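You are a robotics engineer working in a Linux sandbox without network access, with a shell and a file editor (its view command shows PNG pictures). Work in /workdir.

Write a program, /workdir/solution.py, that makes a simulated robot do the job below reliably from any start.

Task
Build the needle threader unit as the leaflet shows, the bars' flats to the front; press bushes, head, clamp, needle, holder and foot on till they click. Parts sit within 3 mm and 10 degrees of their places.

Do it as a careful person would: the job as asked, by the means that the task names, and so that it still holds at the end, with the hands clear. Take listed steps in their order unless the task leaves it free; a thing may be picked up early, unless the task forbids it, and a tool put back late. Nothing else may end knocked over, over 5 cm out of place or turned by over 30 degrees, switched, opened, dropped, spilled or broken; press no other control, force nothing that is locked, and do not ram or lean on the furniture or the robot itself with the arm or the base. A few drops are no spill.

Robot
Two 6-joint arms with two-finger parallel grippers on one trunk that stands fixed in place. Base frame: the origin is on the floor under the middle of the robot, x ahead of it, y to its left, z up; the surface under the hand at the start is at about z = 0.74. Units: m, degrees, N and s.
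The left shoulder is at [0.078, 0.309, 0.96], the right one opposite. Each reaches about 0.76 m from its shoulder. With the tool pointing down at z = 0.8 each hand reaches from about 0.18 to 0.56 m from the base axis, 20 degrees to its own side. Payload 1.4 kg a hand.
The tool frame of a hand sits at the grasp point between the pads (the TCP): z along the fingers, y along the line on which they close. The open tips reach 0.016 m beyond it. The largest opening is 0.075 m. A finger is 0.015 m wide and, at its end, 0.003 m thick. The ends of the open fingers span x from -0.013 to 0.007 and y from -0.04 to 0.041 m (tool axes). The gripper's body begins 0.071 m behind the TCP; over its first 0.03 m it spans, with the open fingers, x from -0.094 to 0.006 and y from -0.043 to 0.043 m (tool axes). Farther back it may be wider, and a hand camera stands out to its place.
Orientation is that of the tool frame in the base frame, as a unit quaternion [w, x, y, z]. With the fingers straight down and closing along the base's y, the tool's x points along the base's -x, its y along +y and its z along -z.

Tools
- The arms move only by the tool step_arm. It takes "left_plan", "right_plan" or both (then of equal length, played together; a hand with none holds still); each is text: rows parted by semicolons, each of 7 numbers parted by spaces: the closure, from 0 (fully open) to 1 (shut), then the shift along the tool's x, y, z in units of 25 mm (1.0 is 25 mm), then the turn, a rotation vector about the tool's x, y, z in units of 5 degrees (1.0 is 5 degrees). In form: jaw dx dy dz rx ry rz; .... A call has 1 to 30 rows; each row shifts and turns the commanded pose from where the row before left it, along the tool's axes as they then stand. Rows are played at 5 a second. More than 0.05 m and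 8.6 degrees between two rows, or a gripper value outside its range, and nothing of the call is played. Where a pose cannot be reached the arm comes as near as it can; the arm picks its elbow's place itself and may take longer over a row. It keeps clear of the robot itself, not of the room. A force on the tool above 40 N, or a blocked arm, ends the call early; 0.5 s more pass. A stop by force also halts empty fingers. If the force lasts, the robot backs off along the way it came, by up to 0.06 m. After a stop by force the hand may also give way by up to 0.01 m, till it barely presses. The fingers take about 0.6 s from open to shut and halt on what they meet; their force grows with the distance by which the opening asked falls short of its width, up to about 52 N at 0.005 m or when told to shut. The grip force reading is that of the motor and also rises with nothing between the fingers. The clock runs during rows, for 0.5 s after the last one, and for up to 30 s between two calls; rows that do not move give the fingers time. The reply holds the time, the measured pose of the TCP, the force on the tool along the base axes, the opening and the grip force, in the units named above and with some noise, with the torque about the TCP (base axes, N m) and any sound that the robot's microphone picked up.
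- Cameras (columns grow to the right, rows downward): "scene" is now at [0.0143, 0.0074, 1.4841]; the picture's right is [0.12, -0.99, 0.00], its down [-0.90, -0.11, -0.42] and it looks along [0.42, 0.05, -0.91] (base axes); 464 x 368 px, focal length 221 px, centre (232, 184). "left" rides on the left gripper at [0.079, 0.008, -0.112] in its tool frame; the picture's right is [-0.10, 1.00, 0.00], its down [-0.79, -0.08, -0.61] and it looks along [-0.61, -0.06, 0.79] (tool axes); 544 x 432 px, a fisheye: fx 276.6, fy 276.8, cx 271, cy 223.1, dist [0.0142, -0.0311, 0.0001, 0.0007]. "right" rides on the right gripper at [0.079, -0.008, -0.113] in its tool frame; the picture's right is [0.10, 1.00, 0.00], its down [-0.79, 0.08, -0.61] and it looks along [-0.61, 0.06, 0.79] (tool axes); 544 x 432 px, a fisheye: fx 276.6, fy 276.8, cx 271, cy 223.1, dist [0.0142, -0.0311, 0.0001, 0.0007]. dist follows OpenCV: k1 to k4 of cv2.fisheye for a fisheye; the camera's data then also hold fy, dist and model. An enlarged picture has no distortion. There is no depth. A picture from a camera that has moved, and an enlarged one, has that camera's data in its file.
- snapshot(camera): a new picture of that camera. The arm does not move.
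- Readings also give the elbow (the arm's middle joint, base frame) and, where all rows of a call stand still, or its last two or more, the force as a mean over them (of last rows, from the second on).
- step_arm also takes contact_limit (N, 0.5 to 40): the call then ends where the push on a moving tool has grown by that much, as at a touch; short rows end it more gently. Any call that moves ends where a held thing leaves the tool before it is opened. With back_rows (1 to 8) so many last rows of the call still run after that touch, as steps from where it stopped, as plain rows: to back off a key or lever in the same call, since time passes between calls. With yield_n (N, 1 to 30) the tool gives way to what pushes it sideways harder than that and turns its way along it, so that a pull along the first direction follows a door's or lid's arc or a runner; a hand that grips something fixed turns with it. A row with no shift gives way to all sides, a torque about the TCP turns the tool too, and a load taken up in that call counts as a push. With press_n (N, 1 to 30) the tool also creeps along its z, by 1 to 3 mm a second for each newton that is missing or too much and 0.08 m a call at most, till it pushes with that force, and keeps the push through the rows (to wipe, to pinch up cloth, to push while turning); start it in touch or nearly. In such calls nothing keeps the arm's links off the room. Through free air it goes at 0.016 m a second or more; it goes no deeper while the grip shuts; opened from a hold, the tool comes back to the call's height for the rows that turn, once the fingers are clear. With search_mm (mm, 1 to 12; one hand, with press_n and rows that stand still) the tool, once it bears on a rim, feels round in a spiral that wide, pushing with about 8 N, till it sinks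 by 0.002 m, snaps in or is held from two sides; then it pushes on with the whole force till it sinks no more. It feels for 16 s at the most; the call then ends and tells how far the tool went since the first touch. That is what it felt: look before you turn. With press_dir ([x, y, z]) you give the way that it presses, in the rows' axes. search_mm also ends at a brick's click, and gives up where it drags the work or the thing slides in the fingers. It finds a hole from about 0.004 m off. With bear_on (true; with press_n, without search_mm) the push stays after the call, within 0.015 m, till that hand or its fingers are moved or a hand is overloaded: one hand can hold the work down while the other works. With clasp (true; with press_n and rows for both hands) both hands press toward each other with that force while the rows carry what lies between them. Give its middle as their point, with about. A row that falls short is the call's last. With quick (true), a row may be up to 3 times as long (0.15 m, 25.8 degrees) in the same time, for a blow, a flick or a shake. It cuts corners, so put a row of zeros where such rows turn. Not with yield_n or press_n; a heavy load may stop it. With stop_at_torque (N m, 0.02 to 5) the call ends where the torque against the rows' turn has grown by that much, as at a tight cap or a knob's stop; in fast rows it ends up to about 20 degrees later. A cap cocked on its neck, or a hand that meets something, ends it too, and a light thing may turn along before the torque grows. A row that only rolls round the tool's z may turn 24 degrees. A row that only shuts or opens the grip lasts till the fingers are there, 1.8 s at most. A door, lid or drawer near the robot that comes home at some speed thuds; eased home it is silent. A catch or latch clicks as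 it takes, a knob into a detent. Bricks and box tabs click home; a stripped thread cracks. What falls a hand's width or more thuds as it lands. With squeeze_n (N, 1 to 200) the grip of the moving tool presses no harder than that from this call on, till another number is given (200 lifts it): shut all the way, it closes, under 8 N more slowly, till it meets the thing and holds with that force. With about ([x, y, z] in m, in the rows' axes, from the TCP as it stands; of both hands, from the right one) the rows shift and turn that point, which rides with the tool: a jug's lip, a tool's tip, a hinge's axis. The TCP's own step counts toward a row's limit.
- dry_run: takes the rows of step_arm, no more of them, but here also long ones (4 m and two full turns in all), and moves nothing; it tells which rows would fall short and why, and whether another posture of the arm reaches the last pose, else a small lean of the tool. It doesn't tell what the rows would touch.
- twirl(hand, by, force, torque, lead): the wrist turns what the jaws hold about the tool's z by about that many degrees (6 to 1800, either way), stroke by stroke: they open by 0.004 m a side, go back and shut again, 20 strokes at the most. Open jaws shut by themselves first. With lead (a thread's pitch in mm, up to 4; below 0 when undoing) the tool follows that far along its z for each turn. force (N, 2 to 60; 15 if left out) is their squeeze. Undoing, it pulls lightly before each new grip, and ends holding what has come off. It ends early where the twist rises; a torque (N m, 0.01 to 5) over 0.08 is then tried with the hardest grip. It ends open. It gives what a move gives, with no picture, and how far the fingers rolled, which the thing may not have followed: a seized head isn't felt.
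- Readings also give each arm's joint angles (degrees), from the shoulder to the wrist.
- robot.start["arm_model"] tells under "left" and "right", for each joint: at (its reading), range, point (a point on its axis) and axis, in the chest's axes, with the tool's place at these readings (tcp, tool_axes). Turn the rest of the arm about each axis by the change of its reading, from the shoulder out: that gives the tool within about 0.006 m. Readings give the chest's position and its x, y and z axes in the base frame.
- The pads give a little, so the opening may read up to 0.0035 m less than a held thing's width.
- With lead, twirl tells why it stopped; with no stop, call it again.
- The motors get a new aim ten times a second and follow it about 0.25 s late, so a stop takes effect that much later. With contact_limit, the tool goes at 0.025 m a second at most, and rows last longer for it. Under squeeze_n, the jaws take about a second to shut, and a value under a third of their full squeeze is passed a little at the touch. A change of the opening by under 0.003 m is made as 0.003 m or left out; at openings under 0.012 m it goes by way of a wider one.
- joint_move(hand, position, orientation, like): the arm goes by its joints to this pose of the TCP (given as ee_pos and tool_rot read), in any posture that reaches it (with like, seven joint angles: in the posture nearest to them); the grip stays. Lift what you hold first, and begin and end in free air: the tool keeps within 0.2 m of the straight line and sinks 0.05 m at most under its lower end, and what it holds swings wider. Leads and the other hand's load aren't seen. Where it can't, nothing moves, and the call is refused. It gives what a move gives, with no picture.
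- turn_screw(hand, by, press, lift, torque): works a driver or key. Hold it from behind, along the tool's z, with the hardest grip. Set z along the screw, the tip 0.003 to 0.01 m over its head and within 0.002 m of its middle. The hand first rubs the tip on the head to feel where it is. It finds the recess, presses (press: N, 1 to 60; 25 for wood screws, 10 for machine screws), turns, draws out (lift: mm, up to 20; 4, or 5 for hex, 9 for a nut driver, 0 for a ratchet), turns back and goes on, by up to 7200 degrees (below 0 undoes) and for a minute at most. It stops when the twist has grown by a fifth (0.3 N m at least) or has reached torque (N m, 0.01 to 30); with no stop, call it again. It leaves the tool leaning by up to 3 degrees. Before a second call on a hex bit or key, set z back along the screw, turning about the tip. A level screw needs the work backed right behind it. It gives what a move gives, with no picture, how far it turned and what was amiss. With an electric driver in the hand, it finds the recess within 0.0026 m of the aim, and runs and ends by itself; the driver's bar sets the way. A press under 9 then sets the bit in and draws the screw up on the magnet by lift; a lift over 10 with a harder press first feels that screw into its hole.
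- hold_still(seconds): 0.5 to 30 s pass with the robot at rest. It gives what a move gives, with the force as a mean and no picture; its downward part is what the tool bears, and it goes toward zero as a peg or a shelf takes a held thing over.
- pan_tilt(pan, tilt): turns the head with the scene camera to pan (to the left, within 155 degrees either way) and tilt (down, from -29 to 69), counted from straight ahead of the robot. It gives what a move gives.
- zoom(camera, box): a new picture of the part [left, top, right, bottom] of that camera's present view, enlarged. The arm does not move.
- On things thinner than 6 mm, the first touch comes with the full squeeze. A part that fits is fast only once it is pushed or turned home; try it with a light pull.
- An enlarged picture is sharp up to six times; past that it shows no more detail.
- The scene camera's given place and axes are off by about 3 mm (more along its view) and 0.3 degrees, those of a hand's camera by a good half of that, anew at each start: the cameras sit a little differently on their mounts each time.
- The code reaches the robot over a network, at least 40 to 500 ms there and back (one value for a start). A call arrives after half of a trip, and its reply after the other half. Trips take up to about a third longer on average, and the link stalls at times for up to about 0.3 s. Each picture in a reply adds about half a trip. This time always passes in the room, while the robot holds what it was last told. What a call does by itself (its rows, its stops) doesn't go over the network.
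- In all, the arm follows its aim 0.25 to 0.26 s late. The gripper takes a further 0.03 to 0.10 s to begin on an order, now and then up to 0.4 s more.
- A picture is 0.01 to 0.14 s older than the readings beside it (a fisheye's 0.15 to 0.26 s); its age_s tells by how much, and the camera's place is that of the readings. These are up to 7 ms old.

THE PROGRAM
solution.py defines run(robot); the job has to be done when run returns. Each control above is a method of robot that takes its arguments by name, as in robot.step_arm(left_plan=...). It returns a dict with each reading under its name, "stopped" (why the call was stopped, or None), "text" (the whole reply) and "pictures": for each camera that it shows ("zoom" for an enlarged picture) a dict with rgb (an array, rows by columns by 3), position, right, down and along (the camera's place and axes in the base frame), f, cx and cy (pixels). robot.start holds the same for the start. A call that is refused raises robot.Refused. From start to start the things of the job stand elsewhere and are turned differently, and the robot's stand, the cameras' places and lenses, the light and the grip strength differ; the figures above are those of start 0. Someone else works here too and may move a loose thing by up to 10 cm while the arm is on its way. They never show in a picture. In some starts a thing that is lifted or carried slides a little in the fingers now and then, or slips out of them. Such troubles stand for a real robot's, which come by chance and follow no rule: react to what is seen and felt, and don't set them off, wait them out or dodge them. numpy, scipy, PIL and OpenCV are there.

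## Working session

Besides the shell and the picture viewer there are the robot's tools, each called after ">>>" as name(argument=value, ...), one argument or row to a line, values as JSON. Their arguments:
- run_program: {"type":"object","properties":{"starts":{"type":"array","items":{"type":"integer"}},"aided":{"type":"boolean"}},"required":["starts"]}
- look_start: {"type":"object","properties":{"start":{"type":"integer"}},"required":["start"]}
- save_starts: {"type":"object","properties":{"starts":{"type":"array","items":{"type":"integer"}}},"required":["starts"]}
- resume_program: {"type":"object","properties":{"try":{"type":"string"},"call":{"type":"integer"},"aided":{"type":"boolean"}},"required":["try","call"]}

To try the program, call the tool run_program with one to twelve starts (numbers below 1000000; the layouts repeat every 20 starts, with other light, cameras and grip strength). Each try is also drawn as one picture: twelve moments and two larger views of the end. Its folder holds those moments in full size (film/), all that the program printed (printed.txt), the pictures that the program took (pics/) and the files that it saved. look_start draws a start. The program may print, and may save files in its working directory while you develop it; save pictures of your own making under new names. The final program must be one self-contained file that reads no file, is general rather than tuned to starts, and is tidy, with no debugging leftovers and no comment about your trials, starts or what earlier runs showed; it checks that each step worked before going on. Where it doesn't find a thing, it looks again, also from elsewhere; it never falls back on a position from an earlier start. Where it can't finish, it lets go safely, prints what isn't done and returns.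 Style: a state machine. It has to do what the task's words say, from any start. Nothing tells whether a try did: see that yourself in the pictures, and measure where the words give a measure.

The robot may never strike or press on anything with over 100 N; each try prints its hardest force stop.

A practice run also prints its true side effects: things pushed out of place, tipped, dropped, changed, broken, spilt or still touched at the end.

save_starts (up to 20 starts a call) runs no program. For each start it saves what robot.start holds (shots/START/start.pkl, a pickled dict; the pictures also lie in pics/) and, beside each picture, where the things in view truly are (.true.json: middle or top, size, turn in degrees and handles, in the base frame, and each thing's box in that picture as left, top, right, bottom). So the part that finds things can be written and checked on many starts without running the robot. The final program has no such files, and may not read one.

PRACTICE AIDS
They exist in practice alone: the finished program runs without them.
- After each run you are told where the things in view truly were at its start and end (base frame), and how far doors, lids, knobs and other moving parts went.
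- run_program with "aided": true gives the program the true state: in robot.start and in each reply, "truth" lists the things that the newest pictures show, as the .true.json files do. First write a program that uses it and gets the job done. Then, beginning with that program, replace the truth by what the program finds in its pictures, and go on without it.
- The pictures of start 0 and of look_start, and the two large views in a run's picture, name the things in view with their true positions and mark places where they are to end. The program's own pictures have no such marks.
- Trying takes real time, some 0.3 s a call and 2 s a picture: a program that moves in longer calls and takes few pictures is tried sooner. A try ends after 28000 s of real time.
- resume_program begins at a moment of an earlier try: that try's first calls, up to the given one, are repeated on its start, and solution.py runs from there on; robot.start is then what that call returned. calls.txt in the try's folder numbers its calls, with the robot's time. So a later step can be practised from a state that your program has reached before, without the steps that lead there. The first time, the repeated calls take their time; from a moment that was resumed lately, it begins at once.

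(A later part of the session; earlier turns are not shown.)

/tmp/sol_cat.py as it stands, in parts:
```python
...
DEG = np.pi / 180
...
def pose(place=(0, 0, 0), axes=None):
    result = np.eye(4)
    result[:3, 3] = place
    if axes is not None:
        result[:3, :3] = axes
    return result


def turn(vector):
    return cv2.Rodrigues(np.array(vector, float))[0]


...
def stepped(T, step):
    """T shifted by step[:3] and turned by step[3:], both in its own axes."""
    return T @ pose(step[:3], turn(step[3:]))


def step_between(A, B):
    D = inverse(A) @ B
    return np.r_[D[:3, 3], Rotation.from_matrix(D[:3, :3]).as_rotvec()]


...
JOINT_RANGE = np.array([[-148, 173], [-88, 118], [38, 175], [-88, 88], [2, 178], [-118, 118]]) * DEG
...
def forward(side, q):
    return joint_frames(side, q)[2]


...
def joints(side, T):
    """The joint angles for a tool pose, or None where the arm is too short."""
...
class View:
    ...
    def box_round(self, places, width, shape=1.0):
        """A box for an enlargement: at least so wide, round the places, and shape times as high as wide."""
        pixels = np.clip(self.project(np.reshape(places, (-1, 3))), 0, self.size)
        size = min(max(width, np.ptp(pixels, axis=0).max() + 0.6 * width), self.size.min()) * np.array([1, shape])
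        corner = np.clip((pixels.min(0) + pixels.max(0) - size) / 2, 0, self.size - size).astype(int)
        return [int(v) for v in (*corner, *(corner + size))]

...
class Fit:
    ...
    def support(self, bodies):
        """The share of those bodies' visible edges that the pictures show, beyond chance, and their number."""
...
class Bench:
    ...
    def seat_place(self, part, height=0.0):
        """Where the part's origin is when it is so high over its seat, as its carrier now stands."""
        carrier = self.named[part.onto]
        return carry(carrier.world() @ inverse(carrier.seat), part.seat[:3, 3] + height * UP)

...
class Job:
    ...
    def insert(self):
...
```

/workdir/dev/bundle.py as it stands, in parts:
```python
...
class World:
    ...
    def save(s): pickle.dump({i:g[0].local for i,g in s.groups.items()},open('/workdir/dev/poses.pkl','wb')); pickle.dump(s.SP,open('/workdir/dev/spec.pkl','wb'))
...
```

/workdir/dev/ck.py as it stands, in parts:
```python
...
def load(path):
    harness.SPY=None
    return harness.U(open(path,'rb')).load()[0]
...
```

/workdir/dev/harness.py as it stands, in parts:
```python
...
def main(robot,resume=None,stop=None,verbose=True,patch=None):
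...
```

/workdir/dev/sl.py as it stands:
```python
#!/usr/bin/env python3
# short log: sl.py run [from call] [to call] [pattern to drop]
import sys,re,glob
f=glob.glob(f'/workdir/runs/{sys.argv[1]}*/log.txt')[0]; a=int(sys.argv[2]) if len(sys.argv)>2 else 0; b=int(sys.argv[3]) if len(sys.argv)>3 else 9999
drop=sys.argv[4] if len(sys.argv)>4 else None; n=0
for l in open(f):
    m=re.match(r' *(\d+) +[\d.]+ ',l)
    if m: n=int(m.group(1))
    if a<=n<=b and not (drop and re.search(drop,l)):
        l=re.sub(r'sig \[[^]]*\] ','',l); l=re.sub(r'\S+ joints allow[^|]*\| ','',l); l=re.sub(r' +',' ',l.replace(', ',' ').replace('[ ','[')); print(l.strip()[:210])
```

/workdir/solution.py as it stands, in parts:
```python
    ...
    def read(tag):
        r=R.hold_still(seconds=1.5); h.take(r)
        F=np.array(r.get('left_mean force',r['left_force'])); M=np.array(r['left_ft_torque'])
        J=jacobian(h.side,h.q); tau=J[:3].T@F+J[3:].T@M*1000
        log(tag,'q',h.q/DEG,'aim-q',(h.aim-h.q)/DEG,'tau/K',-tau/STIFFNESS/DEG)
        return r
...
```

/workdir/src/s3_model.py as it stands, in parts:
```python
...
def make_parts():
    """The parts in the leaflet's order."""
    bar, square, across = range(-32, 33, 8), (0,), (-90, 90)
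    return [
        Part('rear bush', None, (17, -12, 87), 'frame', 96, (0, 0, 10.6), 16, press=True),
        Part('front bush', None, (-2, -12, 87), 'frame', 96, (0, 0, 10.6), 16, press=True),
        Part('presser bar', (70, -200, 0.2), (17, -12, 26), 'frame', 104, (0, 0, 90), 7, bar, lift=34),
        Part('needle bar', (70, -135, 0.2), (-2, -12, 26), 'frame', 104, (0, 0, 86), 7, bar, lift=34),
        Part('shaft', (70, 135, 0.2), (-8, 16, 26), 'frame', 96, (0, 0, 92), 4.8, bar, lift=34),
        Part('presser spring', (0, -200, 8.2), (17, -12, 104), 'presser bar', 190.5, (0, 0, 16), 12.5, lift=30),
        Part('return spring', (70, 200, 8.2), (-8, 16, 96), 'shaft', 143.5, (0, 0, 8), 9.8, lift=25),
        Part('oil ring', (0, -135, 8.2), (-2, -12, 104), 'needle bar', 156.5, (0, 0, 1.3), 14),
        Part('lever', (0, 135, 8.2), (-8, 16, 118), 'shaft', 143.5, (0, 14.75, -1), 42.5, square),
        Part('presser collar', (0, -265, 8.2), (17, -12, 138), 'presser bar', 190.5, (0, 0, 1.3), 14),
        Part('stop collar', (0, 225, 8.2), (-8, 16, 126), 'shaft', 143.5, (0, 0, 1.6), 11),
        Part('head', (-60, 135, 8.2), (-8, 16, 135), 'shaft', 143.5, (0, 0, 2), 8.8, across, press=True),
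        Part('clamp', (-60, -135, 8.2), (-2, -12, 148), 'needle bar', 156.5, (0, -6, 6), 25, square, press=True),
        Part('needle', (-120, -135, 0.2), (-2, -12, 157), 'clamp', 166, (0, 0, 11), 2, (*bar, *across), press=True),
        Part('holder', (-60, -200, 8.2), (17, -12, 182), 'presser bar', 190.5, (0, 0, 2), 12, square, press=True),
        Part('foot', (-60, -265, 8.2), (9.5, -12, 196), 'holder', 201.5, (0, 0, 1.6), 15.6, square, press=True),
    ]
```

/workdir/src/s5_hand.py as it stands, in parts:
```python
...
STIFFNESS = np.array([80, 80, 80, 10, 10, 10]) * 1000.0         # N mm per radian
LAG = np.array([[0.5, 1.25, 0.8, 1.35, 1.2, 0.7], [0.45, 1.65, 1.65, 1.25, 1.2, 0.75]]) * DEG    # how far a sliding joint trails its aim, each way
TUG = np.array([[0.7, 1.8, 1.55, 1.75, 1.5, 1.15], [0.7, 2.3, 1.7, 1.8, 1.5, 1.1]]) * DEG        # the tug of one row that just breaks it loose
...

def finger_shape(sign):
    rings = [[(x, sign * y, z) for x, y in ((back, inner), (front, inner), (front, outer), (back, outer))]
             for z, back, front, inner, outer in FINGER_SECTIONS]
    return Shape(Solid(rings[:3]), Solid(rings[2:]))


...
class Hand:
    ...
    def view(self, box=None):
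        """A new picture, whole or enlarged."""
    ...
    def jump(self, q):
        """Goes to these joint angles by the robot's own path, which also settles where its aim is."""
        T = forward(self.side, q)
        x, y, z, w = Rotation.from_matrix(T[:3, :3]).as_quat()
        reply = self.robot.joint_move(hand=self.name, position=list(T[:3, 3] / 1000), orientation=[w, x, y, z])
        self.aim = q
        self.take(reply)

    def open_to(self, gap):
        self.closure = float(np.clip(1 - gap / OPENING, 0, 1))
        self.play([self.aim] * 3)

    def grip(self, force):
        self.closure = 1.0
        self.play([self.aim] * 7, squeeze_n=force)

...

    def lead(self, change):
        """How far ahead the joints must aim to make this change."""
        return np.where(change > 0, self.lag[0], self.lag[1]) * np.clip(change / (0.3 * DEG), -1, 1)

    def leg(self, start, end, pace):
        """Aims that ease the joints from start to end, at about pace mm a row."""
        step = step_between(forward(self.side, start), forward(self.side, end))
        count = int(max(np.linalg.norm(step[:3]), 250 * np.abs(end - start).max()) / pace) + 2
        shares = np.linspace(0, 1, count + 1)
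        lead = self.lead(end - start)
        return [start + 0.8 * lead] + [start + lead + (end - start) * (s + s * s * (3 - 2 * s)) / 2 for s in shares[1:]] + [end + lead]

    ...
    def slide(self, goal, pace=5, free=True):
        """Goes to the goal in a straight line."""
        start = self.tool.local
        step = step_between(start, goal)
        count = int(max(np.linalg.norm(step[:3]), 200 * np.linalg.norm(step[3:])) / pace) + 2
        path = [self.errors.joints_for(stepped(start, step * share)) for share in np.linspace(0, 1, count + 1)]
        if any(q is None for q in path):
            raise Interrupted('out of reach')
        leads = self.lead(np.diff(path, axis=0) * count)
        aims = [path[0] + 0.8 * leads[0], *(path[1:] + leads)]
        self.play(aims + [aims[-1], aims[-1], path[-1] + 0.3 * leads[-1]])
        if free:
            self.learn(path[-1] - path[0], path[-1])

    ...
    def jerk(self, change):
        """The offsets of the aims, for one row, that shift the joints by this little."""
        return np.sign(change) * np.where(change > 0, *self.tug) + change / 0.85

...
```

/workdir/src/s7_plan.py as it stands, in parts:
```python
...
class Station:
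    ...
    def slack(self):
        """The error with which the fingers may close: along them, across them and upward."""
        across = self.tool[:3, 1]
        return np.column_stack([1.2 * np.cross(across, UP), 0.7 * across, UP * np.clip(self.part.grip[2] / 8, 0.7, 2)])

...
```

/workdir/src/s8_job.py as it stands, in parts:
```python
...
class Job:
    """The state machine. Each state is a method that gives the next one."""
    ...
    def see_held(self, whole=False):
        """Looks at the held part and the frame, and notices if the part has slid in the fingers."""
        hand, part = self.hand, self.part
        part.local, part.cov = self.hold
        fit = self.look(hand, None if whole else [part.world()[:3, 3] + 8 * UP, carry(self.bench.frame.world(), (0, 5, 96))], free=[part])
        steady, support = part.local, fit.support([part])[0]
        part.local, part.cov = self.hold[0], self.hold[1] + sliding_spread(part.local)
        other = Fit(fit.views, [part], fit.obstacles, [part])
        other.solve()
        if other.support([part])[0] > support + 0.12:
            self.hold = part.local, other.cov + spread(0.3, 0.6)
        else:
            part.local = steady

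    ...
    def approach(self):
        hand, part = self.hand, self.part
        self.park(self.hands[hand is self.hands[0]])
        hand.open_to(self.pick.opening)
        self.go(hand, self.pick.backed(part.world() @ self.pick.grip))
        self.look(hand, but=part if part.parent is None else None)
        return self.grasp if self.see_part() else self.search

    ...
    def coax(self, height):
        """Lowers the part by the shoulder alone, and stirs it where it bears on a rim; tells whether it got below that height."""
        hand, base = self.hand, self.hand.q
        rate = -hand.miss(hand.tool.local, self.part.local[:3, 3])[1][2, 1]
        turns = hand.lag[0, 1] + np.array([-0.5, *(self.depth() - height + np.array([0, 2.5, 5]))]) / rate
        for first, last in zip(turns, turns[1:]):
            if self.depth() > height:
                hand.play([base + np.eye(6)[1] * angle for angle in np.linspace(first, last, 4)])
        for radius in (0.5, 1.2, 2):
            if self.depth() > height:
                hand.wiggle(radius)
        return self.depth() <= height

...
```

>>> resume_program(
  try="024_start0",
  call=670,
)

```text
start 0: the program crashed; ended at 1066 s after 10 calls; force stops 0; side effects: none; picture: runs/025_start0/film.png
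truly, at the start (base frame, m): threader shaft middle [0.42, 0.14, 0.812], turned -90.0 degrees; needle bar middle [0.421, -0.13, 0.818], turned -90.0 degrees; presser bar middle [0.421, -0.195, 0.835], turned -90.0 degrees; oil ring middle [0.35, -0.13, 0.764], turned -90.0 degrees; presser spring middle [0.35, -0.195, 0.778], turned -90.0 degrees; presser collar middle [0.35, -0.26, 0.765], turned -90.0 degrees; return spring middle [0.42, 0.205, 0.772], turned -90.0 degrees; threader lever middle [0.35, 0.155, 0.766], turned -90.0 degrees; stop collar middle [0.35, 0.23, 0.765], turned -90.0 degrees; bronze bush middle [0.452, -0.088, 0.761], turned 123.0 degrees; bronze bush middle [0.453, 0.095, 0.761], turned -6.0 degrees; threader head middle [0.294, 0.136, 0.767], turned -90.0 degrees; needle clamp middle [0.29, -0.136, 0.77], turned -90.0 degrees; foot holder middle [0.288, -0.195, 0.771], turned -90.0 degrees; zigzag foot middle [0.285, -0.26, 0.765], turned -90.0 degrees; head frame middle [0.35, 0.005, 0.818], turned -90.0 degrees
truly, at the end (base frame, m): threader shaft middle [0.342, 0.021, 0.838], turned -91.0 degrees; needle bar middle [0.349, -0.007, 0.844], turned -90.0 degrees; presser bar middle [0.368, -0.007, 0.861], turned -90.0 degrees; oil ring middle [0.348, -0.007, 0.861], turned -105.0 degrees; presser spring middle [0.368, -0.007, 0.874], turned -93.0 degrees; presser collar middle [0.367, -0.007, 0.895], turned -58.0 degrees; return spring middle [0.342, 0.021, 0.86], turned -138.0 degrees; threader lever middle [0.342, 0.036, 0.876], turned -91.0 degrees; stop collar middle [0.341, 0.021, 0.883], turned -116.0 degrees; bronze bush middle [0.367, -0.007, 0.849], turned 138.0 degrees; bronze bush middle [0.348, -0.007, 0.849], turned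 9.0 degrees; threader head middle [0.346, 0.017, 0.893], turned -90.0 degrees; needle clamp middle [0.348, -0.013, 0.91], turned -90.0 degrees; machine needle middle [0.23, -0.13, 0.772], turned -90.0 degrees; foot holder middle [0.288, -0.195, 0.771], turned -90.0 degrees; zigzag foot middle [0.285, -0.26, 0.765], turned -90.0 degrees
Traceback (most recent call last):
  File "solution.py", line 27, in run
    harness.main(robot,resume='/workdir/runs/024_start0/ck/0670_choose_clamp.pkl',patch=patch,stop=lambda j,n:True)
    ~~~~~~~~~~~~^^^^^^^^^^^^^^^^^^^^^^^^^^^^^^^^^^^^^^^^^^^^^^^^^^^^^^^^^^^^^^^^^^^^^^^^^^^^^^^^^^^^^^^^^^^^^^^^^^^
  File "/workdir/dev/harness.py", line 100, in main
    if patch: patch(job)
              ~~~~~^^^^^
  File "solution.py", line 21, in patch
    job.plan(); job.park(job.hands[1])
    ~~~~~~~~^^
  File "/workdir/dev/harness.py", line 86, in f
    if stop and stop(j,nm): raise Stop()
                            ^^^^^^^^^^^^
harness.main.<locals>.Stop
```

```bash
cd /workdir; cat runs/025_start0/log.txt | cut -c1-220; sed -i 's/stop=lambda j,n:True/stop=lambda j,n:n=="choose"/' dev/exp1.py; cp dev/exp1.py solution.py
```

```text
 671 1047.2 rest q [48.53  3.6  94.58 71.24 90.34  3.62] aim-q [ 0.68  0.41 -0.48  0.08 -0.02  0.1 ] tau/K [ 0.   -0.04  0.01  0.4  -0.01 -0.25]
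 671 1047.2 time: 1047.2
left_ee_pos: [0.2493, 0.5179, 1.0037]
left_tool_rot: [0.084, -0.381, 0.92, 0.038]
left_force: [0.1, 0.3, 1.3]
left_mean force: [0.1, 0.3, -0.18]
left_ft_torque: [-0.01, -0.01, -0.04]
left_finger_gap: 0.0248
left_grip_force: 0.1
left_joint angles: [-48.7, 3.7, 0.0, 94.5, 71.2, 89.7, -3.6]
left_elbow: [0.084, 0.3279, 1.223]
right_ee_pos: [0.3395, -0.0172, 0.9569]
right_tool_rot: [0.08, -0.003, 0.997, 0.002]
right_force: [1.5, 0.0, -0.1]
right_mean force: [0.85, 0.46, -0.06]
right_ft_torque: [0.02, 0.0, 0.01]
right_finger_gap: 0.0391
right_grip_force: 0.2
right_joint angles: [43.6, 29.1, 0.0, 72.1, 71.9, 96.2, 42.9]
right_elbow: [0.167, -0.1981, 1.1908]
chest position: [0.0001, 0.0, 0.9601]
chest axes: [[1.0, 0.0, 0.0], [0.0, 1.0, 0.0], [0.0, 0.0, 1.0]]
head pan, tilt: [0.7, 64.4]
 673 1051.3   +1 q [50.83  5.35 97.11 73.66 92.32  5.63] aim-q [0.9  1.45 0.68 0.78 1.22 1.19] tau/K [ 0.04  0.24  0.25  0.28 -0.03  0.29]
 675 1055.8   -1 q [44.95  1.39 93.02 69.11 87.97  0.73] aim-q [ 0.38 -0.99 -1.64 -1.07 -0.84 -0.31] tau/K [-0.09 -0.34 -0.23  0.21  0.2  -0.47]
 677 1060.3   +1 q [50.8   5.43 97.12 73.78 92.21  5.56] aim-q [0.93 1.37 0.67 0.66 1.33 1.26] tau/K [ 0.05  0.15  0.1  -0.34 -0.26  0.53]
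 679 1064.8   -1 q [44.86  1.62 92.88 69.31 87.97  0.68] aim-q [ 0.47 -1.22 -1.5  -1.27 -0.84 -0.26] tau/K [-0.09 -0.31 -0.28 -0.23  0.21 -0.35]
 679 1064.8 centre [ 0.67  0.15 -0.45 -0.22  0.22  0.47] friction [0.24 1.26 1.12 0.94 1.06 0.76]
# real 176
```

>>> resume_program(
  try="024_start0",
  call=670,
)

```text
start 0: the program ran to its end; ended at 1180 s after 58 calls; force stops 0; side effects: none; picture: runs/026_start0/film.png
truly, at the start (base frame, m): threader shaft middle [0.42, 0.14, 0.812], turned -90.0 degrees; needle bar middle [0.421, -0.13, 0.818], turned -90.0 degrees; presser bar middle [0.421, -0.195, 0.835], turned -90.0 degrees; oil ring middle [0.35, -0.13, 0.764], turned -90.0 degrees; presser spring middle [0.35, -0.195, 0.778], turned -90.0 degrees; presser collar middle [0.35, -0.26, 0.765], turned -90.0 degrees; return spring middle [0.42, 0.205, 0.772], turned -90.0 degrees; threader lever middle [0.35, 0.155, 0.766], turned -90.0 degrees; stop collar middle [0.35, 0.23, 0.765], turned -90.0 degrees; bronze bush middle [0.452, -0.088, 0.761], turned 123.0 degrees; bronze bush middle [0.453, 0.095, 0.761], turned -6.0 degrees; threader head middle [0.294, 0.136, 0.767], turned -90.0 degrees; needle clamp middle [0.29, -0.136, 0.77], turned -90.0 degrees; foot holder middle [0.288, -0.195, 0.771], turned -90.0 degrees; zigzag foot middle [0.285, -0.26, 0.765], turned -90.0 degrees; head frame middle [0.35, 0.005, 0.818], turned -90.0 degrees
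truly, at the end (base frame, m): threader shaft middle [0.342, 0.021, 0.838], turned -91.0 degrees; needle bar middle [0.349, -0.007, 0.844], turned -90.0 degrees; presser bar middle [0.368, -0.007, 0.861], turned -90.0 degrees; oil ring middle [0.348, -0.007, 0.861], turned -105.0 degrees; presser spring middle [0.368, -0.007, 0.874], turned -93.0 degrees; presser collar middle [0.367, -0.007, 0.895], turned -58.0 degrees; return spring middle [0.342, 0.021, 0.86], turned -138.0 degrees; threader lever middle [0.342, 0.036, 0.876], turned -91.0 degrees; stop collar middle [0.341, 0.021, 0.883], turned -116.0 degrees; bronze bush middle [0.367, -0.007, 0.849], turned 138.0 degrees; bronze bush middle [0.348, -0.007, 0.849], turned 9.0 degrees; threader head middle [0.346, 0.017, 0.893], turned -90.0 degrees; needle clamp middle [0.348, -0.013, 0.91], turned -90.0 degrees; foot holder middle [0.288, -0.195, 0.771], turned -90.0 degrees; zigzag foot middle [0.285, -0.26, 0.765], turned -90.0 degrees
```

```bash
cd /workdir; grep -v -E '^(left|right|chest|head|time)' runs/026_start0/log.txt | cut -c1-220
```

```text
 671 1047.2 rest q [48.56  3.63 94.63 71.17 90.34  3.65] aim-q [ 0.65  0.38 -0.52  0.15 -0.02  0.07] tau/K [-0.03 -0.04 -0.03  0.12  0.02  0.23]
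 671 1047.2 time: 1047.2
 673 1051.3   +1 q [50.76  5.4  97.34 73.42 92.15  5.52] aim-q [1.   1.43 0.49 0.95 1.39 1.33] tau/K [ 0.11  0.2   0.15  0.01 -0.44  0.39]
 675 1055.8   -1 q [44.97  1.46 93.01 69.14 88.25  1.09] aim-q [ 0.39 -1.03 -1.59 -1.17 -1.11 -0.64] tau/K [-0.07 -0.31 -0.21  0.11  0.46 -0.44]
 677 1060.3   +1 q [50.78  5.44 97.22 73.66 92.2   5.54] aim-q [0.98 1.39 0.61 0.71 1.34 1.3 ] tau/K [ 0.1   0.2   0.09 -0.54 -0.33  0.19]
 679 1064.8   -1 q [44.84  1.39 92.88 69.11 87.88  0.63] aim-q [ 0.52 -0.96 -1.45 -1.14 -0.74 -0.18] tau/K [-0.08 -0.32 -0.21  0.2   0.28 -0.32]
 679 1064.8 centre [ 0.72  0.21 -0.49 -0.16  0.22  0.45] friction [0.27 1.2  1.03 0.99 1.14 0.86]
# real 13
 680 1066.0 PLAN needle 
 685 1087.9 there q [-67.95  35.4   68.05  57.33  97.63  21.29] aim-q [ 0.35  0.02  0.68 -0.58 -0.02 -0.08] tau/K [ 0.09 -0.19 -0.44 -2.93 -0.42  0.21]
 687 1092.0   +1 q [-65.58  37.63  69.67  60.17  99.47  23.52] aim-q [0.83 0.97 1.58 0.36 1.36 0.97] tau/K [ 0.1   0.03 -0.23 -2.06 -0.05  0.4 ]
 689 1096.3   -1 q [-71.04  35.33  64.32  56.05  95.71  18.93] aim-q [-0.11 -3.13  0.53 -1.92 -1.28 -0.83] tau/K [-0.03 -0.47 -0.21  0.36 -0.08 -0.49]
 691 1100.6   +1 q [-65.5   37.75  69.2   60.1   99.57  23.47] aim-q [0.75 0.85 2.05 0.43 1.26 1.02] tau/K [ 0.1   0.32  0.24  0.57 -0.19  0.16]
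 693 1105.0   -1 q [-70.94  35.06  64.7   55.66  95.72  18.89] aim-q [-0.21 -2.86  0.15 -1.53 -1.29 -0.8 ] tau/K [-0.19 -0.55 -0.31 -0.14  0.2  -0.09]
 693 1105.0 centre [ 0.31 -1.04  1.08 -0.66  0.01  0.09] friction [0.47 1.95 0.74 1.06 1.3  0.91]
 696 1109.1 jumped q [-68.5   35.12  65.96  56.8   96.23  20.29] aim-q [ 0.04 -0.12  0.25 -0.17  0.11  0.05] tau/K [-0.01  0.01 -0.03 -0.21  0.11 -0.15]
 698 1113.3   +1 q [-65.81  36.53  68.61  58.75  98.16  22.84] aim-q [0.52 1.79 0.56 1.25 1.27 0.65] tau/K [0.01 0.32 0.21 0.32 0.02 0.36]
 700 1117.7   -1 q [-71.24  34.04  64.16  54.68  94.23  18.13] aim-q [-0.46 -2.12 -1.39 -1.08 -1.2  -1.04] tau/K [-0.12 -0.56 -0.38 -0.7  -0.03 -0.05]
 702 1121.9   +1 q [-65.78  36.63  68.37  58.76  98.07  22.54] aim-q [0.48 1.7  0.79 1.24 1.36 0.95] tau/K [ 0.04  0.32  0.2   0.29 -0.01  0.31]
 704 1126.2   -1 q [-71.17  34.13  64.05  54.82  94.3   18.11] aim-q [-0.53 -2.2  -1.29 -1.23 -1.27 -1.02] tau/K [-0.05 -0.58 -0.38 -0.67  0.21 -0.27]
 704 1126.2 centre [ 0.   -0.21 -0.33  0.04  0.04 -0.11] friction [0.5  1.95 1.01 1.2  1.28 0.92]
 707 1133.2 place q [-44.67  28.52  62.54  74.88 103.96  43.04] aim-q [-0.24 -0.49 -1.11  0.77  0.45  0.42] tau/K [ 0.05 -0.28 -0.29 -1.   -0.1   0.07]
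 709 1137.3   +1 q [-41.89  30.3   64.72  77.41 105.94  45.56] aim-q [0.42 1.42 1.02 0.67 1.22 0.68] tau/K [ 0.12  0.19  0.03 -0.75 -0.15  0.41]
 711 1141.6   -1 q [-47.3   27.19  60.45  72.55 102.13  40.77] aim-q [-0.57 -1.87 -1.11 -0.87 -1.36 -0.93] tau/K [-0.15 -0.26  0.01  1.5   0.31 -0.5 ]
 713 1145.9   +1 q [-41.82  30.09  65.02  77.07 105.94  45.42] aim-q [0.36 1.63 0.72 1.01 1.22 0.82] tau/K [ 0.1   0.27  0.14 -0.11 -0.38  0.33]
 715 1150.2   -1 q [-47.32  27.36  60.25  73.19 102.06  40.91] aim-q [-0.55 -2.04 -0.92 -1.52 -1.29 -1.07] tau/K [-0.11 -0.45 -0.34 -0.77  0.03  0.09]
 715 1150.2 centre [-0.08 -0.21 -0.07 -0.18 -0.05 -0.12] friction [0.47 1.74 0.94 1.02 1.28 0.88]
 719 1161.2 rest q [49.2   4.54 94.59 70.52 90.62  4.09] aim-q [-0.01 -0.47  0.17  0.1  -0.28 -0.36] tau/K [ 0.04 -0.06 -0.09 -0.1  -0.14  0.16]
 721 1165.3   +1 q [52.07  6.6  96.86 72.65 92.54  6.34] aim-q [0.34 1.14 0.93 1.07 1.28 0.96] tau/K [ 0.11  0.23  0.22  0.23 -0.5   0.39]
 723 1169.6   -1 q [46.69  2.82 92.71 68.19 88.93  2.03] aim-q [-0.69 -1.48 -1.32 -0.87 -1.51 -1.13] tau/K [-0.06 -0.33 -0.25 -0.17 -0.18 -0.07]
 725 1174.1   +1 q [52.04  6.8  96.78 72.58 92.64  6.42] aim-q [0.36 0.94 1.01 1.14 1.18 0.88] tau/K [ 0.06  0.2   0.18 -0.01 -0.11  0.32]
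 727 1178.4   -1 q [46.54  3.02 92.36 68.41 88.72  1.79] aim-q [-0.53 -1.68 -0.97 -1.1  -1.3  -0.9 ] tau/K [-0.04 -0.27 -0.15  0.44  0.17 -0.58]
 727 1178.4 centre [-0.13 -0.27 -0.09  0.06 -0.09 -0.05] friction [0.48 1.31 1.06 1.04 1.32 0.97]
# real 87
 728 1179.6 stopped by harness
```

```bash
cd /workdir; cat /tmp/t4.py | head -20; cat > /tmp/t5.py <<'E'
import sys; sys.path.insert(0,'/workdir/dev')
from ld import *
def plays(run):
    f=open(glob.glob(f'/workdir/runs/{run}*/plays.pkl')[0],'rb'); out=[]
    while True:
        try: out.append(pickle.load(f))
        except EOFError: return out
FR=np.array([0.48,1.6,1.02,1.05,1.28,0.92])
for side in (1,-1):
    print('side',side)
    for p in plays(sys.argv[1]):
        if p['side']!=side: continue
        if p['by']=='press' and len(p['aims'])==3 and not np.allclose(p['aims'][0],p['aims'][1]): print(p['n'],'press end')
        if p['by'] not in('travel',): continue
        A=p['aims']; lead=A[-2]; d=A[-3]-A[-5]
        sg=np.sign(A[-2]-A[-1]); ok=np.abs(A[-2]-A[-1])>0.1*DEG
        c=np.where(ok,(lead-p['q'])/DEG-sg*FR,np.nan)
        print(p['n'],p['state'][:5],'q1 %.0f'%(p['q'][0]/DEG),c.round(1))
E
python3 /tmp/t5.py 022_start0 | cut -c1-90
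```

```text
import sys; sys.path.insert(0,'/workdir/dev')
from ld import *
import itertools
def plays(run):
    f=open(f'/workdir/runs/{run}/plays.pkl','rb');P=[]
    try:
        while 1:P.append(pickle.load(f))
    except EOFError:pass
    return P
if __name__=='__main__':
  for p in plays('024_start0'):
    if p['by'] in('slide','travel') and p['state'] in('grasp','approach','carry','align','release','lift'):
        ch=(p['q']-p['q0'])/DEG; lag=(p['aims'][-2]-p['q'])/DEG
        print(p['n'],p['side'],p['state'][:5],p['by'][:2],'q',(p['q']/DEG).round(0),' '.join(f'{l:5.1f}' if abs(c)>0.4 else '    .' for l,c in zip(lag,ch)))
side 1
12 surve q1 -40 [-0.1  0.2 -0.1  0.  -0.2 -0.1]
14 surve q1 -30 [ 0.2  0.5 -0.2  0.1  0.2 -0.1]
16 surve q1 49 [-0.1 -0.6 -0.3  0.  -0.1 -0. ]
125 appro q1 -28 [ nan  0.  -0.4  0.1  nan  nan]
141 carry q1 -47 [ nan -0.4  0.1 -0.2  nan  nan]
159 press end
165 appro q1 49 [ 0.2  0.5 -0.5  0.2  0.1 -0. ]
245 appro q1 -26 [ nan -0.3 -0.1 -0.1  nan  nan]
257 carry q1 -48 [ nan -0.4  0.2 -0.4  nan  nan]
281 appro q1 49 [ 0.4  0.2 -0.1 -0.3 -0.1 -0.1]
326 appro q1 -15 [ 0.5 -0.4 -0.1 -0.4  0.1  0.3]
340 carry q1 -39 [ 0.2 -0.6  0.3 -0.6 -0.1 -0.1]
365 appro q1 49 [ 0.3  0.  -0.2 -0.2 -0.3 -0.2]
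419 appro q1 -32 [ 0.5 -0.4 -0.2 -0.4 -0.1  0.2]
435 carry q1 -49 [ 0.3 -0.6  0.3 -0.6 -0.4  0. ]
476 appro q1 49 [ 0.5  0.2 -0.3 -0.3  0.2  0.2]
526 appro q1 -14 [ 0.7 -0.7  0.  -0.7 -1.   0.4]
555 carry q1 -44 [ 0.7 -0.5  0.  -0.3  1.2  1. ]
594 appro q1 49 [ 0.7  0.4 -0.5 -0.3  0.4  0.5]
side -1
23 surve q1 41 [ 0.1  0.1 -0.1 -0.3  0.2 -0.2]
25 surve q1 29 [-0.2  0.4 -0.1 -0.4 -0.  -0.1]
27 surve q1 -49 [ 0.1 -0.6 -0.5  0.3  0.   0.2]
38 appro q1 27 [ nan  0.  -0.2 -0.4  nan  nan]
62 carry q1 42 [ nan -0.2 -0.5 -0.2  nan  nan]
116 press end
122 appro q1 -49 [-0.3  0.2 -0.5  0.5 -0.3  0.1]
167 appro q1 13 [ nan -0.7 -0.  -0.5  nan  nan]
187 carry q1 44 [ 0.3 -0.5 -0.8 -0.1  0.4  0.1]
205 appro q1 25 [-0.4 -0.9 -0.4 -0.2 -1.6 -1.5]
221 carry q1 48 [-0.3 -0.7 -0.7  0.7  0.1 -0.1]
242 appro q1 -49 [-0.2  0.  -1.5  1.   0.1 -0.1]
283 appro q1 19 [-0.4 -0.9 -0.3  0.3  2.3 -0.5]
299 carry q1 42 [-0.2 -0.4 -0.4  0.6  nan -0.6]
324 appro q1 -49 [-0.2  0.7 -0.9  0.3 -0.2 -0.2]
367 appro q1 30 [-0.5 -0.9  0.  -0.4  0.8 -0.8]
396 carry q1 49 [-0.2 -0.7 -0.1  0.3 -0.  -0.5]
417 appro q1 -49 [-0.2  0.2 -1.3  0.5  0.  -0. ]
478 appro q1 9 [-0.5 -1.  -0.1 -0.4 -0.2 -0.8]
507 carry q1 43 [ nan -0.3 -0.6  0.8  nan  nan]
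524 appro q1 -49 [-0.3  0.9 -0.9  0.5 -0.2 -0.2]
597 appro q1 60 [-0.3 -0.2 -0.  -0.2 -0.6 -1. ]
626 carry q1 46 [-0.4 -1.   0.4 -0.4 -0.2 -0.2]
```

```bash
cd /workdir; cat > /tmp/t6.py <<'E'
import sys; sys.path.insert(0,'/workdir/dev'); sys.path.insert(0,'/tmp')
from ld import *
from t4 import plays
P=plays('022_start0')
H={'exact':lambda r:r,'r3':lambda r:r.round(3),'r2':lambda r:r.round(2),'r4':lambda r:r.round(4),
 'tinyturn':lambda r:np.r_[r[:3],r[3:]*(np.linalg.norm(r[3:])>0.02)],'tinyshift':lambda r:np.r_[r[:3]*(np.linalg.norm(r[:3])>0.02),r[3:]]}
U=np.repeat([25,5*DEG],3)
for side in (1,-1):
  for name in list(H)+['after','euler']:
    C=None; out=[]
    for p in P:
        if p['side']!=side: continue
        a=p['a0']
        if C is None: C=forward(side,a)
        for aim in p['aims']:
            aim=np.clip(aim,JOINT_RANGE[:,0]+DEG,JOINT_RANGE[:,1]-DEG)
            st=step_between(forward(side,a),forward(side,aim)); n=int(max(np.linalg.norm(st[:3])/40,np.linalg.norm(st[3:])/(6.5*DEG)))+1
            ps=[forward(side,q) for q in np.linspace(a,aim,n+1)]; a=aim
            for A,B in zip(ps,ps[1:]):
                s=step_between(A,B)
                if name in H: C=stepped(C,H[name](s/U)*U)
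                elif name=='after': C=C@pose((0,0,0),turn(s[3:]))@pose(s[:3])
                else: C=C@pose(s[:3],Rotation.from_euler('xyz',s[3:]).as_matrix())
        if p['by']=='travel' and abs(p['q'][0]/DEG-49*side)<3 and p['n']>100:
            q=joints(side,C); out.append(None if q is None else ((a-q)/DEG)[[0,2,3]].round(1).tolist())
    print(side,name,out)
E
python3 /tmp/t6.py
```

```text
1 exact [[0.0, -0.0, 0.0], [-0.0, -0.0, 0.0], [-0.0, -0.0, -0.0], [-0.0, 0.0, -0.0], [-0.0, 0.0, -0.0]]
1 r3 [[-0.1, -0.1, 0.0], [-0.1, -0.2, 0.1], [-0.1, -0.1, 0.1], [-0.1, -0.2, 0.1], [-0.1, -0.1, 0.1]]
1 r2 [[0.3, 0.5, -0.7], [-0.1, 0.4, -0.3], [0.3, 0.4, -0.6], [0.5, 0.4, -1.1], [0.5, 0.8, -1.2]]
1 r4 [[0.0, 0.0, -0.0], [0.0, 0.0, 0.0], [-0.0, 0.0, -0.0], [0.0, 0.0, -0.0], [0.0, 0.0, -0.0]]
1 tinyturn [[-0.7, -0.9, 0.8], [-1.5, -2.2, 1.7], [-1.3, -1.4, 1.4], [-1.3, -0.7, 1.2], [-1.0, -0.3, 0.6]]
1 tinyshift [[-0.1, 0.0, -0.0], [-0.1, 0.0, -0.0], [-0.1, 0.0, -0.0], [-0.1, 0.0, -0.0], [-0.0, 0.0, -0.0]]
1 after [[-16.3, -8.0, -4.2], [-25.0, -10.2, -6.0], [-43.3, -8.6, -10.2], [-51.9, -4.9, -12.5], [-67.3, 3.2, -16.4]]
1 euler [[1.4, 3.4, -2.2], [1.6, 4.6, -2.9], [4.2, 11.9, -8.3], [4.0, 12.5, -8.5], [5.7, 18.1, -12.3]]
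-1 exact [[-0.0, 0.0, -0.0], [-0.0, 0.0, -0.0], [-0.0, 0.0, 0.0], [-0.0, 0.0, -0.0], [-0.0, 0.0, -0.0]]
-1 r3 [[-0.0, 0.0, 0.0], [0.0, -0.2, 0.1], [0.0, -0.2, 0.2], [0.0, -0.2, 0.2], [-0.0, -0.1, 0.2]]
-1 r2 [[0.6, -2.0, 1.6], [0.8, -1.2, 0.9], [1.2, -1.0, 0.7], [1.0, -0.5, 0.6], [1.4, -1.4, 0.9]]
-1 r4 [[0.0, -0.0, 0.0], [0.0, -0.0, 0.0], [0.0, -0.0, 0.0], [0.0, -0.0, 0.0], [0.0, -0.0, 0.0]]
-1 tinyturn [[1.0, -1.7, 0.9], [2.7, -4.5, 1.7], [3.9, -6.4, 3.4], [3.3, -5.8, 3.8], [3.1, -5.1, 3.7]]
-1 tinyshift [[-0.0, 0.0, -0.0], [-0.0, 0.1, -0.1], [-0.0, 0.1, -0.1], [-0.0, 0.1, -0.1], [-0.0, 0.1, -0.1]]
-1 after [[23.6, -5.3, -6.8], [38.1, -3.9, -11.2], [49.5, -1.8, -13.4], [58.5, 1.2, -15.3], [69.8, 7.0, -18.5]]
-1 euler [[-0.8, 2.4, -2.5], [-1.3, 5.2, -4.4], [-2.0, 6.9, -5.4], [-2.8, 10.0, -7.1], [-3.2, 11.9, -8.6]]
```

```bash
cd /workdir; python3 - <<'E'
import re
def sub(f,a,b,n=1):
    s=open(f).read(); assert s.count(a)>=1,(f,a); open(f,'w').write(s.replace(a,b) if n==0 else s.replace(a,b,n))
H='src/s5_hand.py'
sub(H,"LAG = np.array([[0.5, 1.25, 0.8, 1.35, 1.2, 0.7], [0.45, 1.65, 1.65, 1.25, 1.2, 0.75]])","LAG = np.array([[0.48, 1.45, 0.85, 1.15, 1.25, 0.8], [0.48, 1.85, 1.35, 1.2, 1.25, 0.9]])")
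sub(H,'''        return np.where(change > 0, self.lag[0], self.lag[1]) * np.clip(change / (0.3 * DEG), -1, 1)
''','''        return np.where(change > 0, *self.lag) * drag(q) * np.clip(change / (0.3 * DEG), -1, 1)
''')
sub(H,"def lead(self, change):","def lead(self, change, q):")
sub(H,"lead = self.lead(end - start)\n        return [start + 0.8 * lead] +","lead = self.lead(end - start, end)\n        return [start + 0.8 * self.lead(end - start, start)] +")
sub(H,"leads = self.lead(np.diff(path, axis=0) * count)","leads = self.lead(np.diff(path, axis=0) * count, path[-1])")
sub(H,"np.where(change > 0, *self.tug) + change / 0.85","np.where(change > 0, *self.tug) * drag(self.q) + change / 0.85")
sub(H,'''def finger_shape(sign):''','''def drag(q):
    """How the joints' friction compares with the usual: the shoulder's grows with its load."""
    return 1 + np.eye(6)[1] * 0.75 * (np.sin(q[1]) - 0.45)


def finger_shape(sign):''')
J='src/s8_job.py'
sub(J,"        hand.open_to(self.pick.opening)\n        self.go","        hand.jump(hand.q)\n        hand.open_to(self.pick.opening)\n        self.go")
sub(J,'''        steady, support = part.local, fit.support([part])[0]
''','''        steady, (support, count) = part.local, fit.support([part])
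''')
sub(J,"> support + 0.12:","> support + 0.1 + 6 / (count + 1):")
sub(J,"turns = hand.lag[0, 1] + np","turns = hand.lead(np.ones(6), base)[1] + np")
sub('src/s3_model.py',"166, (0, 0, 11), 2,","166, (0, 0, 9.8), 2,")
sub('src/s7_plan.py',"UP * np.clip(self.part.grip[2] / 8, 0.7, 2)]","UP * (2 if self.part.lift > 20 else 0.6)]")
E
cat > dev/exp2.py <<'E'
import sys; sys.path.insert(0,'/workdir/dev')
import harness
from harness import *
def patch(job):
    log=harness.log; R=harness.SPY
    for h in job.hands: h.lag,h.tug=LAG.copy(),TUG.copy()
    old=Job.press
    def shot(j):
        Image.fromarray(j.hand.view(j.hand.lens.box_round(j.bench.seat_place(j.part,10),70)).rgb).save(f'z{R.n}.png')
    def press(j):
        shot(j); r=old(j); shot(j); return r
    Job.press=press
def run(robot):
    harness.main(robot,resume='/workdir/runs/024_start0/ck/0670_choose_clamp.pkl',patch=patch,stop=lambda j,n:n=="plan" and j.part.name=='holder')
E
cp dev/exp2.py solution.py
```

```text
(no output)
```

>>> resume_program(
  try="024_start0",
  call=670,
)

```text
start 0: the program ran to its end; ended at 1125 s after 46 calls; force stops 0; side effects: none; picture: runs/027_start0/film.png
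truly, at the start (base frame, m): threader shaft middle [0.42, 0.14, 0.812], turned -90.0 degrees; needle bar middle [0.421, -0.13, 0.818], turned -90.0 degrees; presser bar middle [0.421, -0.195, 0.835], turned -90.0 degrees; oil ring middle [0.35, -0.13, 0.764], turned -90.0 degrees; presser spring middle [0.35, -0.195, 0.778], turned -90.0 degrees; presser collar middle [0.35, -0.26, 0.765], turned -90.0 degrees; return spring middle [0.42, 0.205, 0.772], turned -90.0 degrees; threader lever middle [0.35, 0.155, 0.766], turned -90.0 degrees; stop collar middle [0.35, 0.23, 0.765], turned -90.0 degrees; bronze bush middle [0.452, -0.088, 0.761], turned 123.0 degrees; bronze bush middle [0.453, 0.095, 0.761], turned -6.0 degrees; threader head middle [0.294, 0.136, 0.767], turned -90.0 degrees; needle clamp middle [0.29, -0.136, 0.77], turned -90.0 degrees; foot holder middle [0.288, -0.195, 0.771], turned -90.0 degrees; zigzag foot middle [0.285, -0.26, 0.765], turned -90.0 degrees; head frame middle [0.35, 0.005, 0.818], turned -90.0 degrees
truly, at the end (base frame, m): needle bar middle [0.349, -0.007, 0.844], turned -91.0 degrees; presser bar middle [0.368, -0.007, 0.861], turned -90.0 degrees; oil ring middle [0.348, -0.007, 0.861], turned -105.0 degrees; presser spring middle [0.368, -0.007, 0.874], turned -93.0 degrees; presser collar middle [0.367, -0.007, 0.895], turned -58.0 degrees; threader lever middle [0.342, 0.036, 0.876], turned -91.0 degrees; stop collar middle [0.341, 0.021, 0.883], turned -116.0 degrees; bronze bush middle [0.367, -0.007, 0.849], turned 138.0 degrees; bronze bush middle [0.348, -0.007, 0.849], turned 9.0 degrees; threader head middle [0.346, 0.018, 0.893], turned -90.0 degrees; needle clamp middle [0.348, -0.013, 0.91], turned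 -90.0 degrees; machine needle middle [0.348, -0.007, 0.931], turned -90.0 degrees; foot holder middle [0.288, -0.195, 0.771], turned -90.0 degrees; zigzag foot middle [0.285, -0.26, 0.765], turned -90.0 degrees; head frame middle [0.35, 0.005, 0.818], turned -90.0 degrees; threader parts board middle [0.325, 0.005, 0.758], turned -90.0 degrees
```

```bash
cd /workdir; python3 dev/sl.py 027 | cut -c1-170; ls runs/027_start0
```

```text
# real 1
670 1045.0 CHOOSE clamp
# real 1
670 1045.0 PLAN needle
670 1045.0 APPROACH needle left (-90 20) (-90 20) at [230. -130. 753.]
677 1069.7 fit W all 0.58/831 part 0.38/27 left [0.3 -0.3 0.8 -0.1 0.1 0.2]
678 1069.7 fit Z all 0.62/415 part 0.34/40 left [0.1 0.2 0.0 0.1 0.0 0.1]
678 1069.7 GRASP needle
679 1073.4 slide 34 miss [-0.21 1.55 -1.24 0.3 0.02 -0.05] F [0.1 -1.5 0.9] gap 17.0
680 1074.6 nudge [0. 0. 0.24 0. 0. 0.34] [-0.17 0.11 0.22 0.17 -0.22 0.17]
680 1074.6 settle [-0.2 1.6 -1.3 0.3 0. -0.1] 1 -> [1.2 -0.5 0.7 -0.2 0.1 0.2]
681 1077.2 slide 13 miss [0.31 0.9 -0.67 0.14 0.09 0.16] F [-0.8 -0.5 0.4] gap 17.0
682 1078.4 nudge [0. 0. -0. 0.2 -0.19 0. ] [0.03 -0.06 0.12 0.21 0.04 -0.06]
682 1078.4 settle [0.3 0.9 -0.7 0.1 0.1 0.2] 1 -> [0.8 -0.5 -0.5 -0.1 -0.1 0.1]
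683 1078.4 fit Z all 0.59/306 part 0.55/57 left [0.4 0.3 0.0 0.1 0.0 -0.0]
684 1080.0 nudge [0. 0. 0.21 -0.56 0. -0.3 ] [-0.15 0.02 0.36 -0.54 0.01 -0.07]
685 1081.2 nudge [0. -0. -0.17 0. -0.29 0. ] [0.07 0.05 -0.1 0.1 -0.08 -0.03]
686 1082.4 nudge [0. 0. -0.16 0. 0. 0.2 ] [-0.07 0.04 -0.09 0.06 -0.03 0.05]
687 1083.6 nudge [0. 0. -0.16 0. -0.16 0. ] [0.07 -0.08 0.12 -0.14 -0.01 0.04]
688 1084.8 nudge [0. 0. 0. -0.24 0. -0.16] [-0.12 0.06 -0.11 -0.14 -0.02 -0.33]
689 1086.0 nudge [0. 0. 0. 0. -0.28 0.08] [-0.14 -0.07 0.11 -0.11 -0.46 0.04]
689 1086.0 settle [0.2 -1.2 -0.6 -0.2 -0.1 0.1] 6 -> [0.6 0.4 0.4 0. 0.5 -0. ]
691 1088.2 fit Z all 0.61/314 part 0.68/24 left [0.4 1.1 -0.3 -0.0 0.1 -0.1] needle [0.0 -0.0 0.0 0.0 0.1 0.0]
691 1088.2 LIFT needle gap 0.7 off [-117.97 -123. -156.8 ] tilt [0.14 -0.01] yaw 0.0 hold [0.05 -0.41 -1.09 0.03 0.32 -0.11]
692 1091.3 slide 23 miss [0.36 -1.49 1.71 -0.17 -0.1 0.04] F [0.1 -0.8 0. ] gap 0.7
# real 42
692 1091.3 CARRY needle gap 0.7 off [-118.38 -121.44 -135.52] tilt [0.24 -0.18] yaw -0.0
694 1097.7 fit W all 0.47/1998 part 0.29/21 left [-0.8 -0.6 -0.7 -0.1 0.0 -0.2] needle [0.0 -0.0 0.0 0.0 0.3 0.0] presser b [0.2 0.2 1.4] needle ba [0.2 0.2 0.3] shaft [0
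694 1097.7 alt part 0.26/18 [-0.0 1.0 -0.4 1.6 0.1 0.0]
695 1097.7 fit Z all 0.43/2223 part 0.54/24 left [0.1 -0.5 0.7 -0.1 -0.1 0.1] needle [-0.1 -0.1 0.0 0.0 0.0 -0.0] presser b [0.1 -0.0 3.7] needle ba [0.3 0.0 0.5] shaft [
695 1097.7 alt part 0.82/20 [-0.1 -0.5 0.5 -0.8 0.0 -0.0]
# real 51
695 1097.7 ALIGN needle gap 0.7 off [-0.82 -1.02 21.81] tilt [-0.09 -0.11] yaw 0.2 hold [-0. -0.46 -1.04 0.08 0.36 -0.11]
696 1100.9 slide 7 miss [0.34 0.02 -1.18 0.27 0. -0.15] F [0.2 -0.8 -0.3] gap 0.7
697 1102.1 nudge [0. 0.28 0. 0. 0. 0.41] [-0.08 0.02 -0.04 0.03 -0.1 0.11]
698 1103.3 nudge [0. 0.29 0. 0. 0. 0.44] [-0.22 0.13 0.08 -0.08 -0.11 0.2 ]
699 1104.5 nudge [0. 0.11 0. 0. -0.41 0. ] [0.02 0.27 -0.11 0.1 -0.34 0.04]
699 1104.5 settle [0.3 0.2 -2.2 0.3 0. -0.2] 3 -> [0.2 0.1 0.5 -0.4 0.2 0.3]
700 1104.5 fit Z all 0.43/2303 part 0.43/30 left [0.0 0.1 0.4 -0.0 -0.0 0.0] needle [0.1 0.1 -0.1 -0.1 -0.1 0.0] presser b [-0.0 -0.1 3.4] needle ba [0.2 -0.0 0.7] shaft 
700 1104.5 alt part 0.57/26 [0.1 -1.2 0.4 -1.3 -0.2 -0.0]
701 1106.2 nudge [0. -0.12 0. 0. 0. -0.66] [-0.08 0.04 -0.05 0.08 0.12 -0.43]
702 1107.5 nudge [0. -0.12 0. 0. -0.2 0. ] [0.07 -0.08 0.15 -0.17 -0.38 0.02]
703 1108.7 nudge [0. -0.13 -0. 0. 0.24 -0.27] [-0.11 0.1 -0.19 0.18 -0.06 -0.27]
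703 1108.7 settle [-0.6 -0.1 0.9 -0.2 0.4 0.3] 3 -> [-0.2 -0.3 1. -0.5 0.4 -0.3]
703 1108.7 ENGAGE needle gap 0.7 off [0.57 -0.19 12.5 ] tilt [-0.4 -0.47] yaw 0.3
704 1110.1 push depth 7.8 xy [0.4 1. ] tilt [0.2 -1. ] F [-1.8 0.6 1.1]
705 1111.5 push depth 5.8 xy [-0.2 1. ] tilt [0.3 -0.9] F [-1.3 2.6 1.9]
705 1111.5 INSERT needle gap 0.7 off [-0.09 0.77 5.79] tilt [0.34 -0.94] yaw 0.3
706 1113.7 slide 7 miss [0.6 1. -2.75 0.08 -0.01 -0.17] F [3. -2.3 3.4] gap 0.7
707 1115.5 slide 3 miss [0.26 0.88 -2.52 0.13 0.17 -0.02] F [1.2 -0.2 5.1] gap 0.7
# real 78
708 1115.5 PRESS needle gap 0.7 off [0.52 -0.67 1.7 ] tilt [-0.15 0.04] yaw 0.2
709 1117.0 push depth 1.3 xy [-0.9 -1.6] tilt [-0.2 0. ] F [0.6 -0.45 5.1 ]
710 1118.2 push depth 0.9 xy [-0.9 -1.3] tilt [-0.1 -0. ] F [-0.02 -0.25 8.04]
711 1119.4 !! step_arm None heard: snap
711 1119.4 push depth -0.2 xy [-1.3 -0.4] tilt [0. -0.2] F [0.43 -0.17 13.74]
712 1120.6 push depth 0.4 xy [-0.9 -0.3] tilt [0. -0.] F [1.5 -1. 1.7]
713 1120.6 RELEASE needle gap 0.7 off [-0.28 -0.28 0.53] tilt [-0.07 -0.1 ] yaw 0.1
715 1125.3 slide 35 miss [0.3 -1.56 0.37 -0.11 -0.26 -0.2 ] F [0.5 -0.8 -0.4] gap 15.9
715 1125.3 CHECK needle
716 1125.3 fit Z all 0.45/1989 part 0.56/33 left [-1.1 -1.3 0.3 0.1 0.0 0.2] needle [0.2 -0.0 0.8 0.3 -0.2 0.0] presser b [0.0 -0.0 2.8] needle ba [0.2 0.1 0.4] shaft [-0
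# real 100
716 1125.3 CHOOSE needle
# real 100
716 1125.3 stopped by harness
calls.txt
cat.py
ck
film
film.png
log.txt
ov
pics
plays.pkl
printed.txt
raw.txt
solution.py
z708.png
z713.png
```

```bash
cd /workdir; python3 -c "
import cv2,numpy as np
a=[cv2.imread(f'runs/027_start0/z{n}.png')[::-1,::-1] for n in (708,713)]+[cv2.imread('runs/027_start0/ov/0716.jpg')[::-1,::-1]]
H=max(i.shape[0] for i in a)
cv2.imwrite('/tmp/a.png',np.hstack([np.pad(i,((0,H-i.shape[0]),(0,0),(0,0))) for i in a]))"
```

```text
(no output)
```

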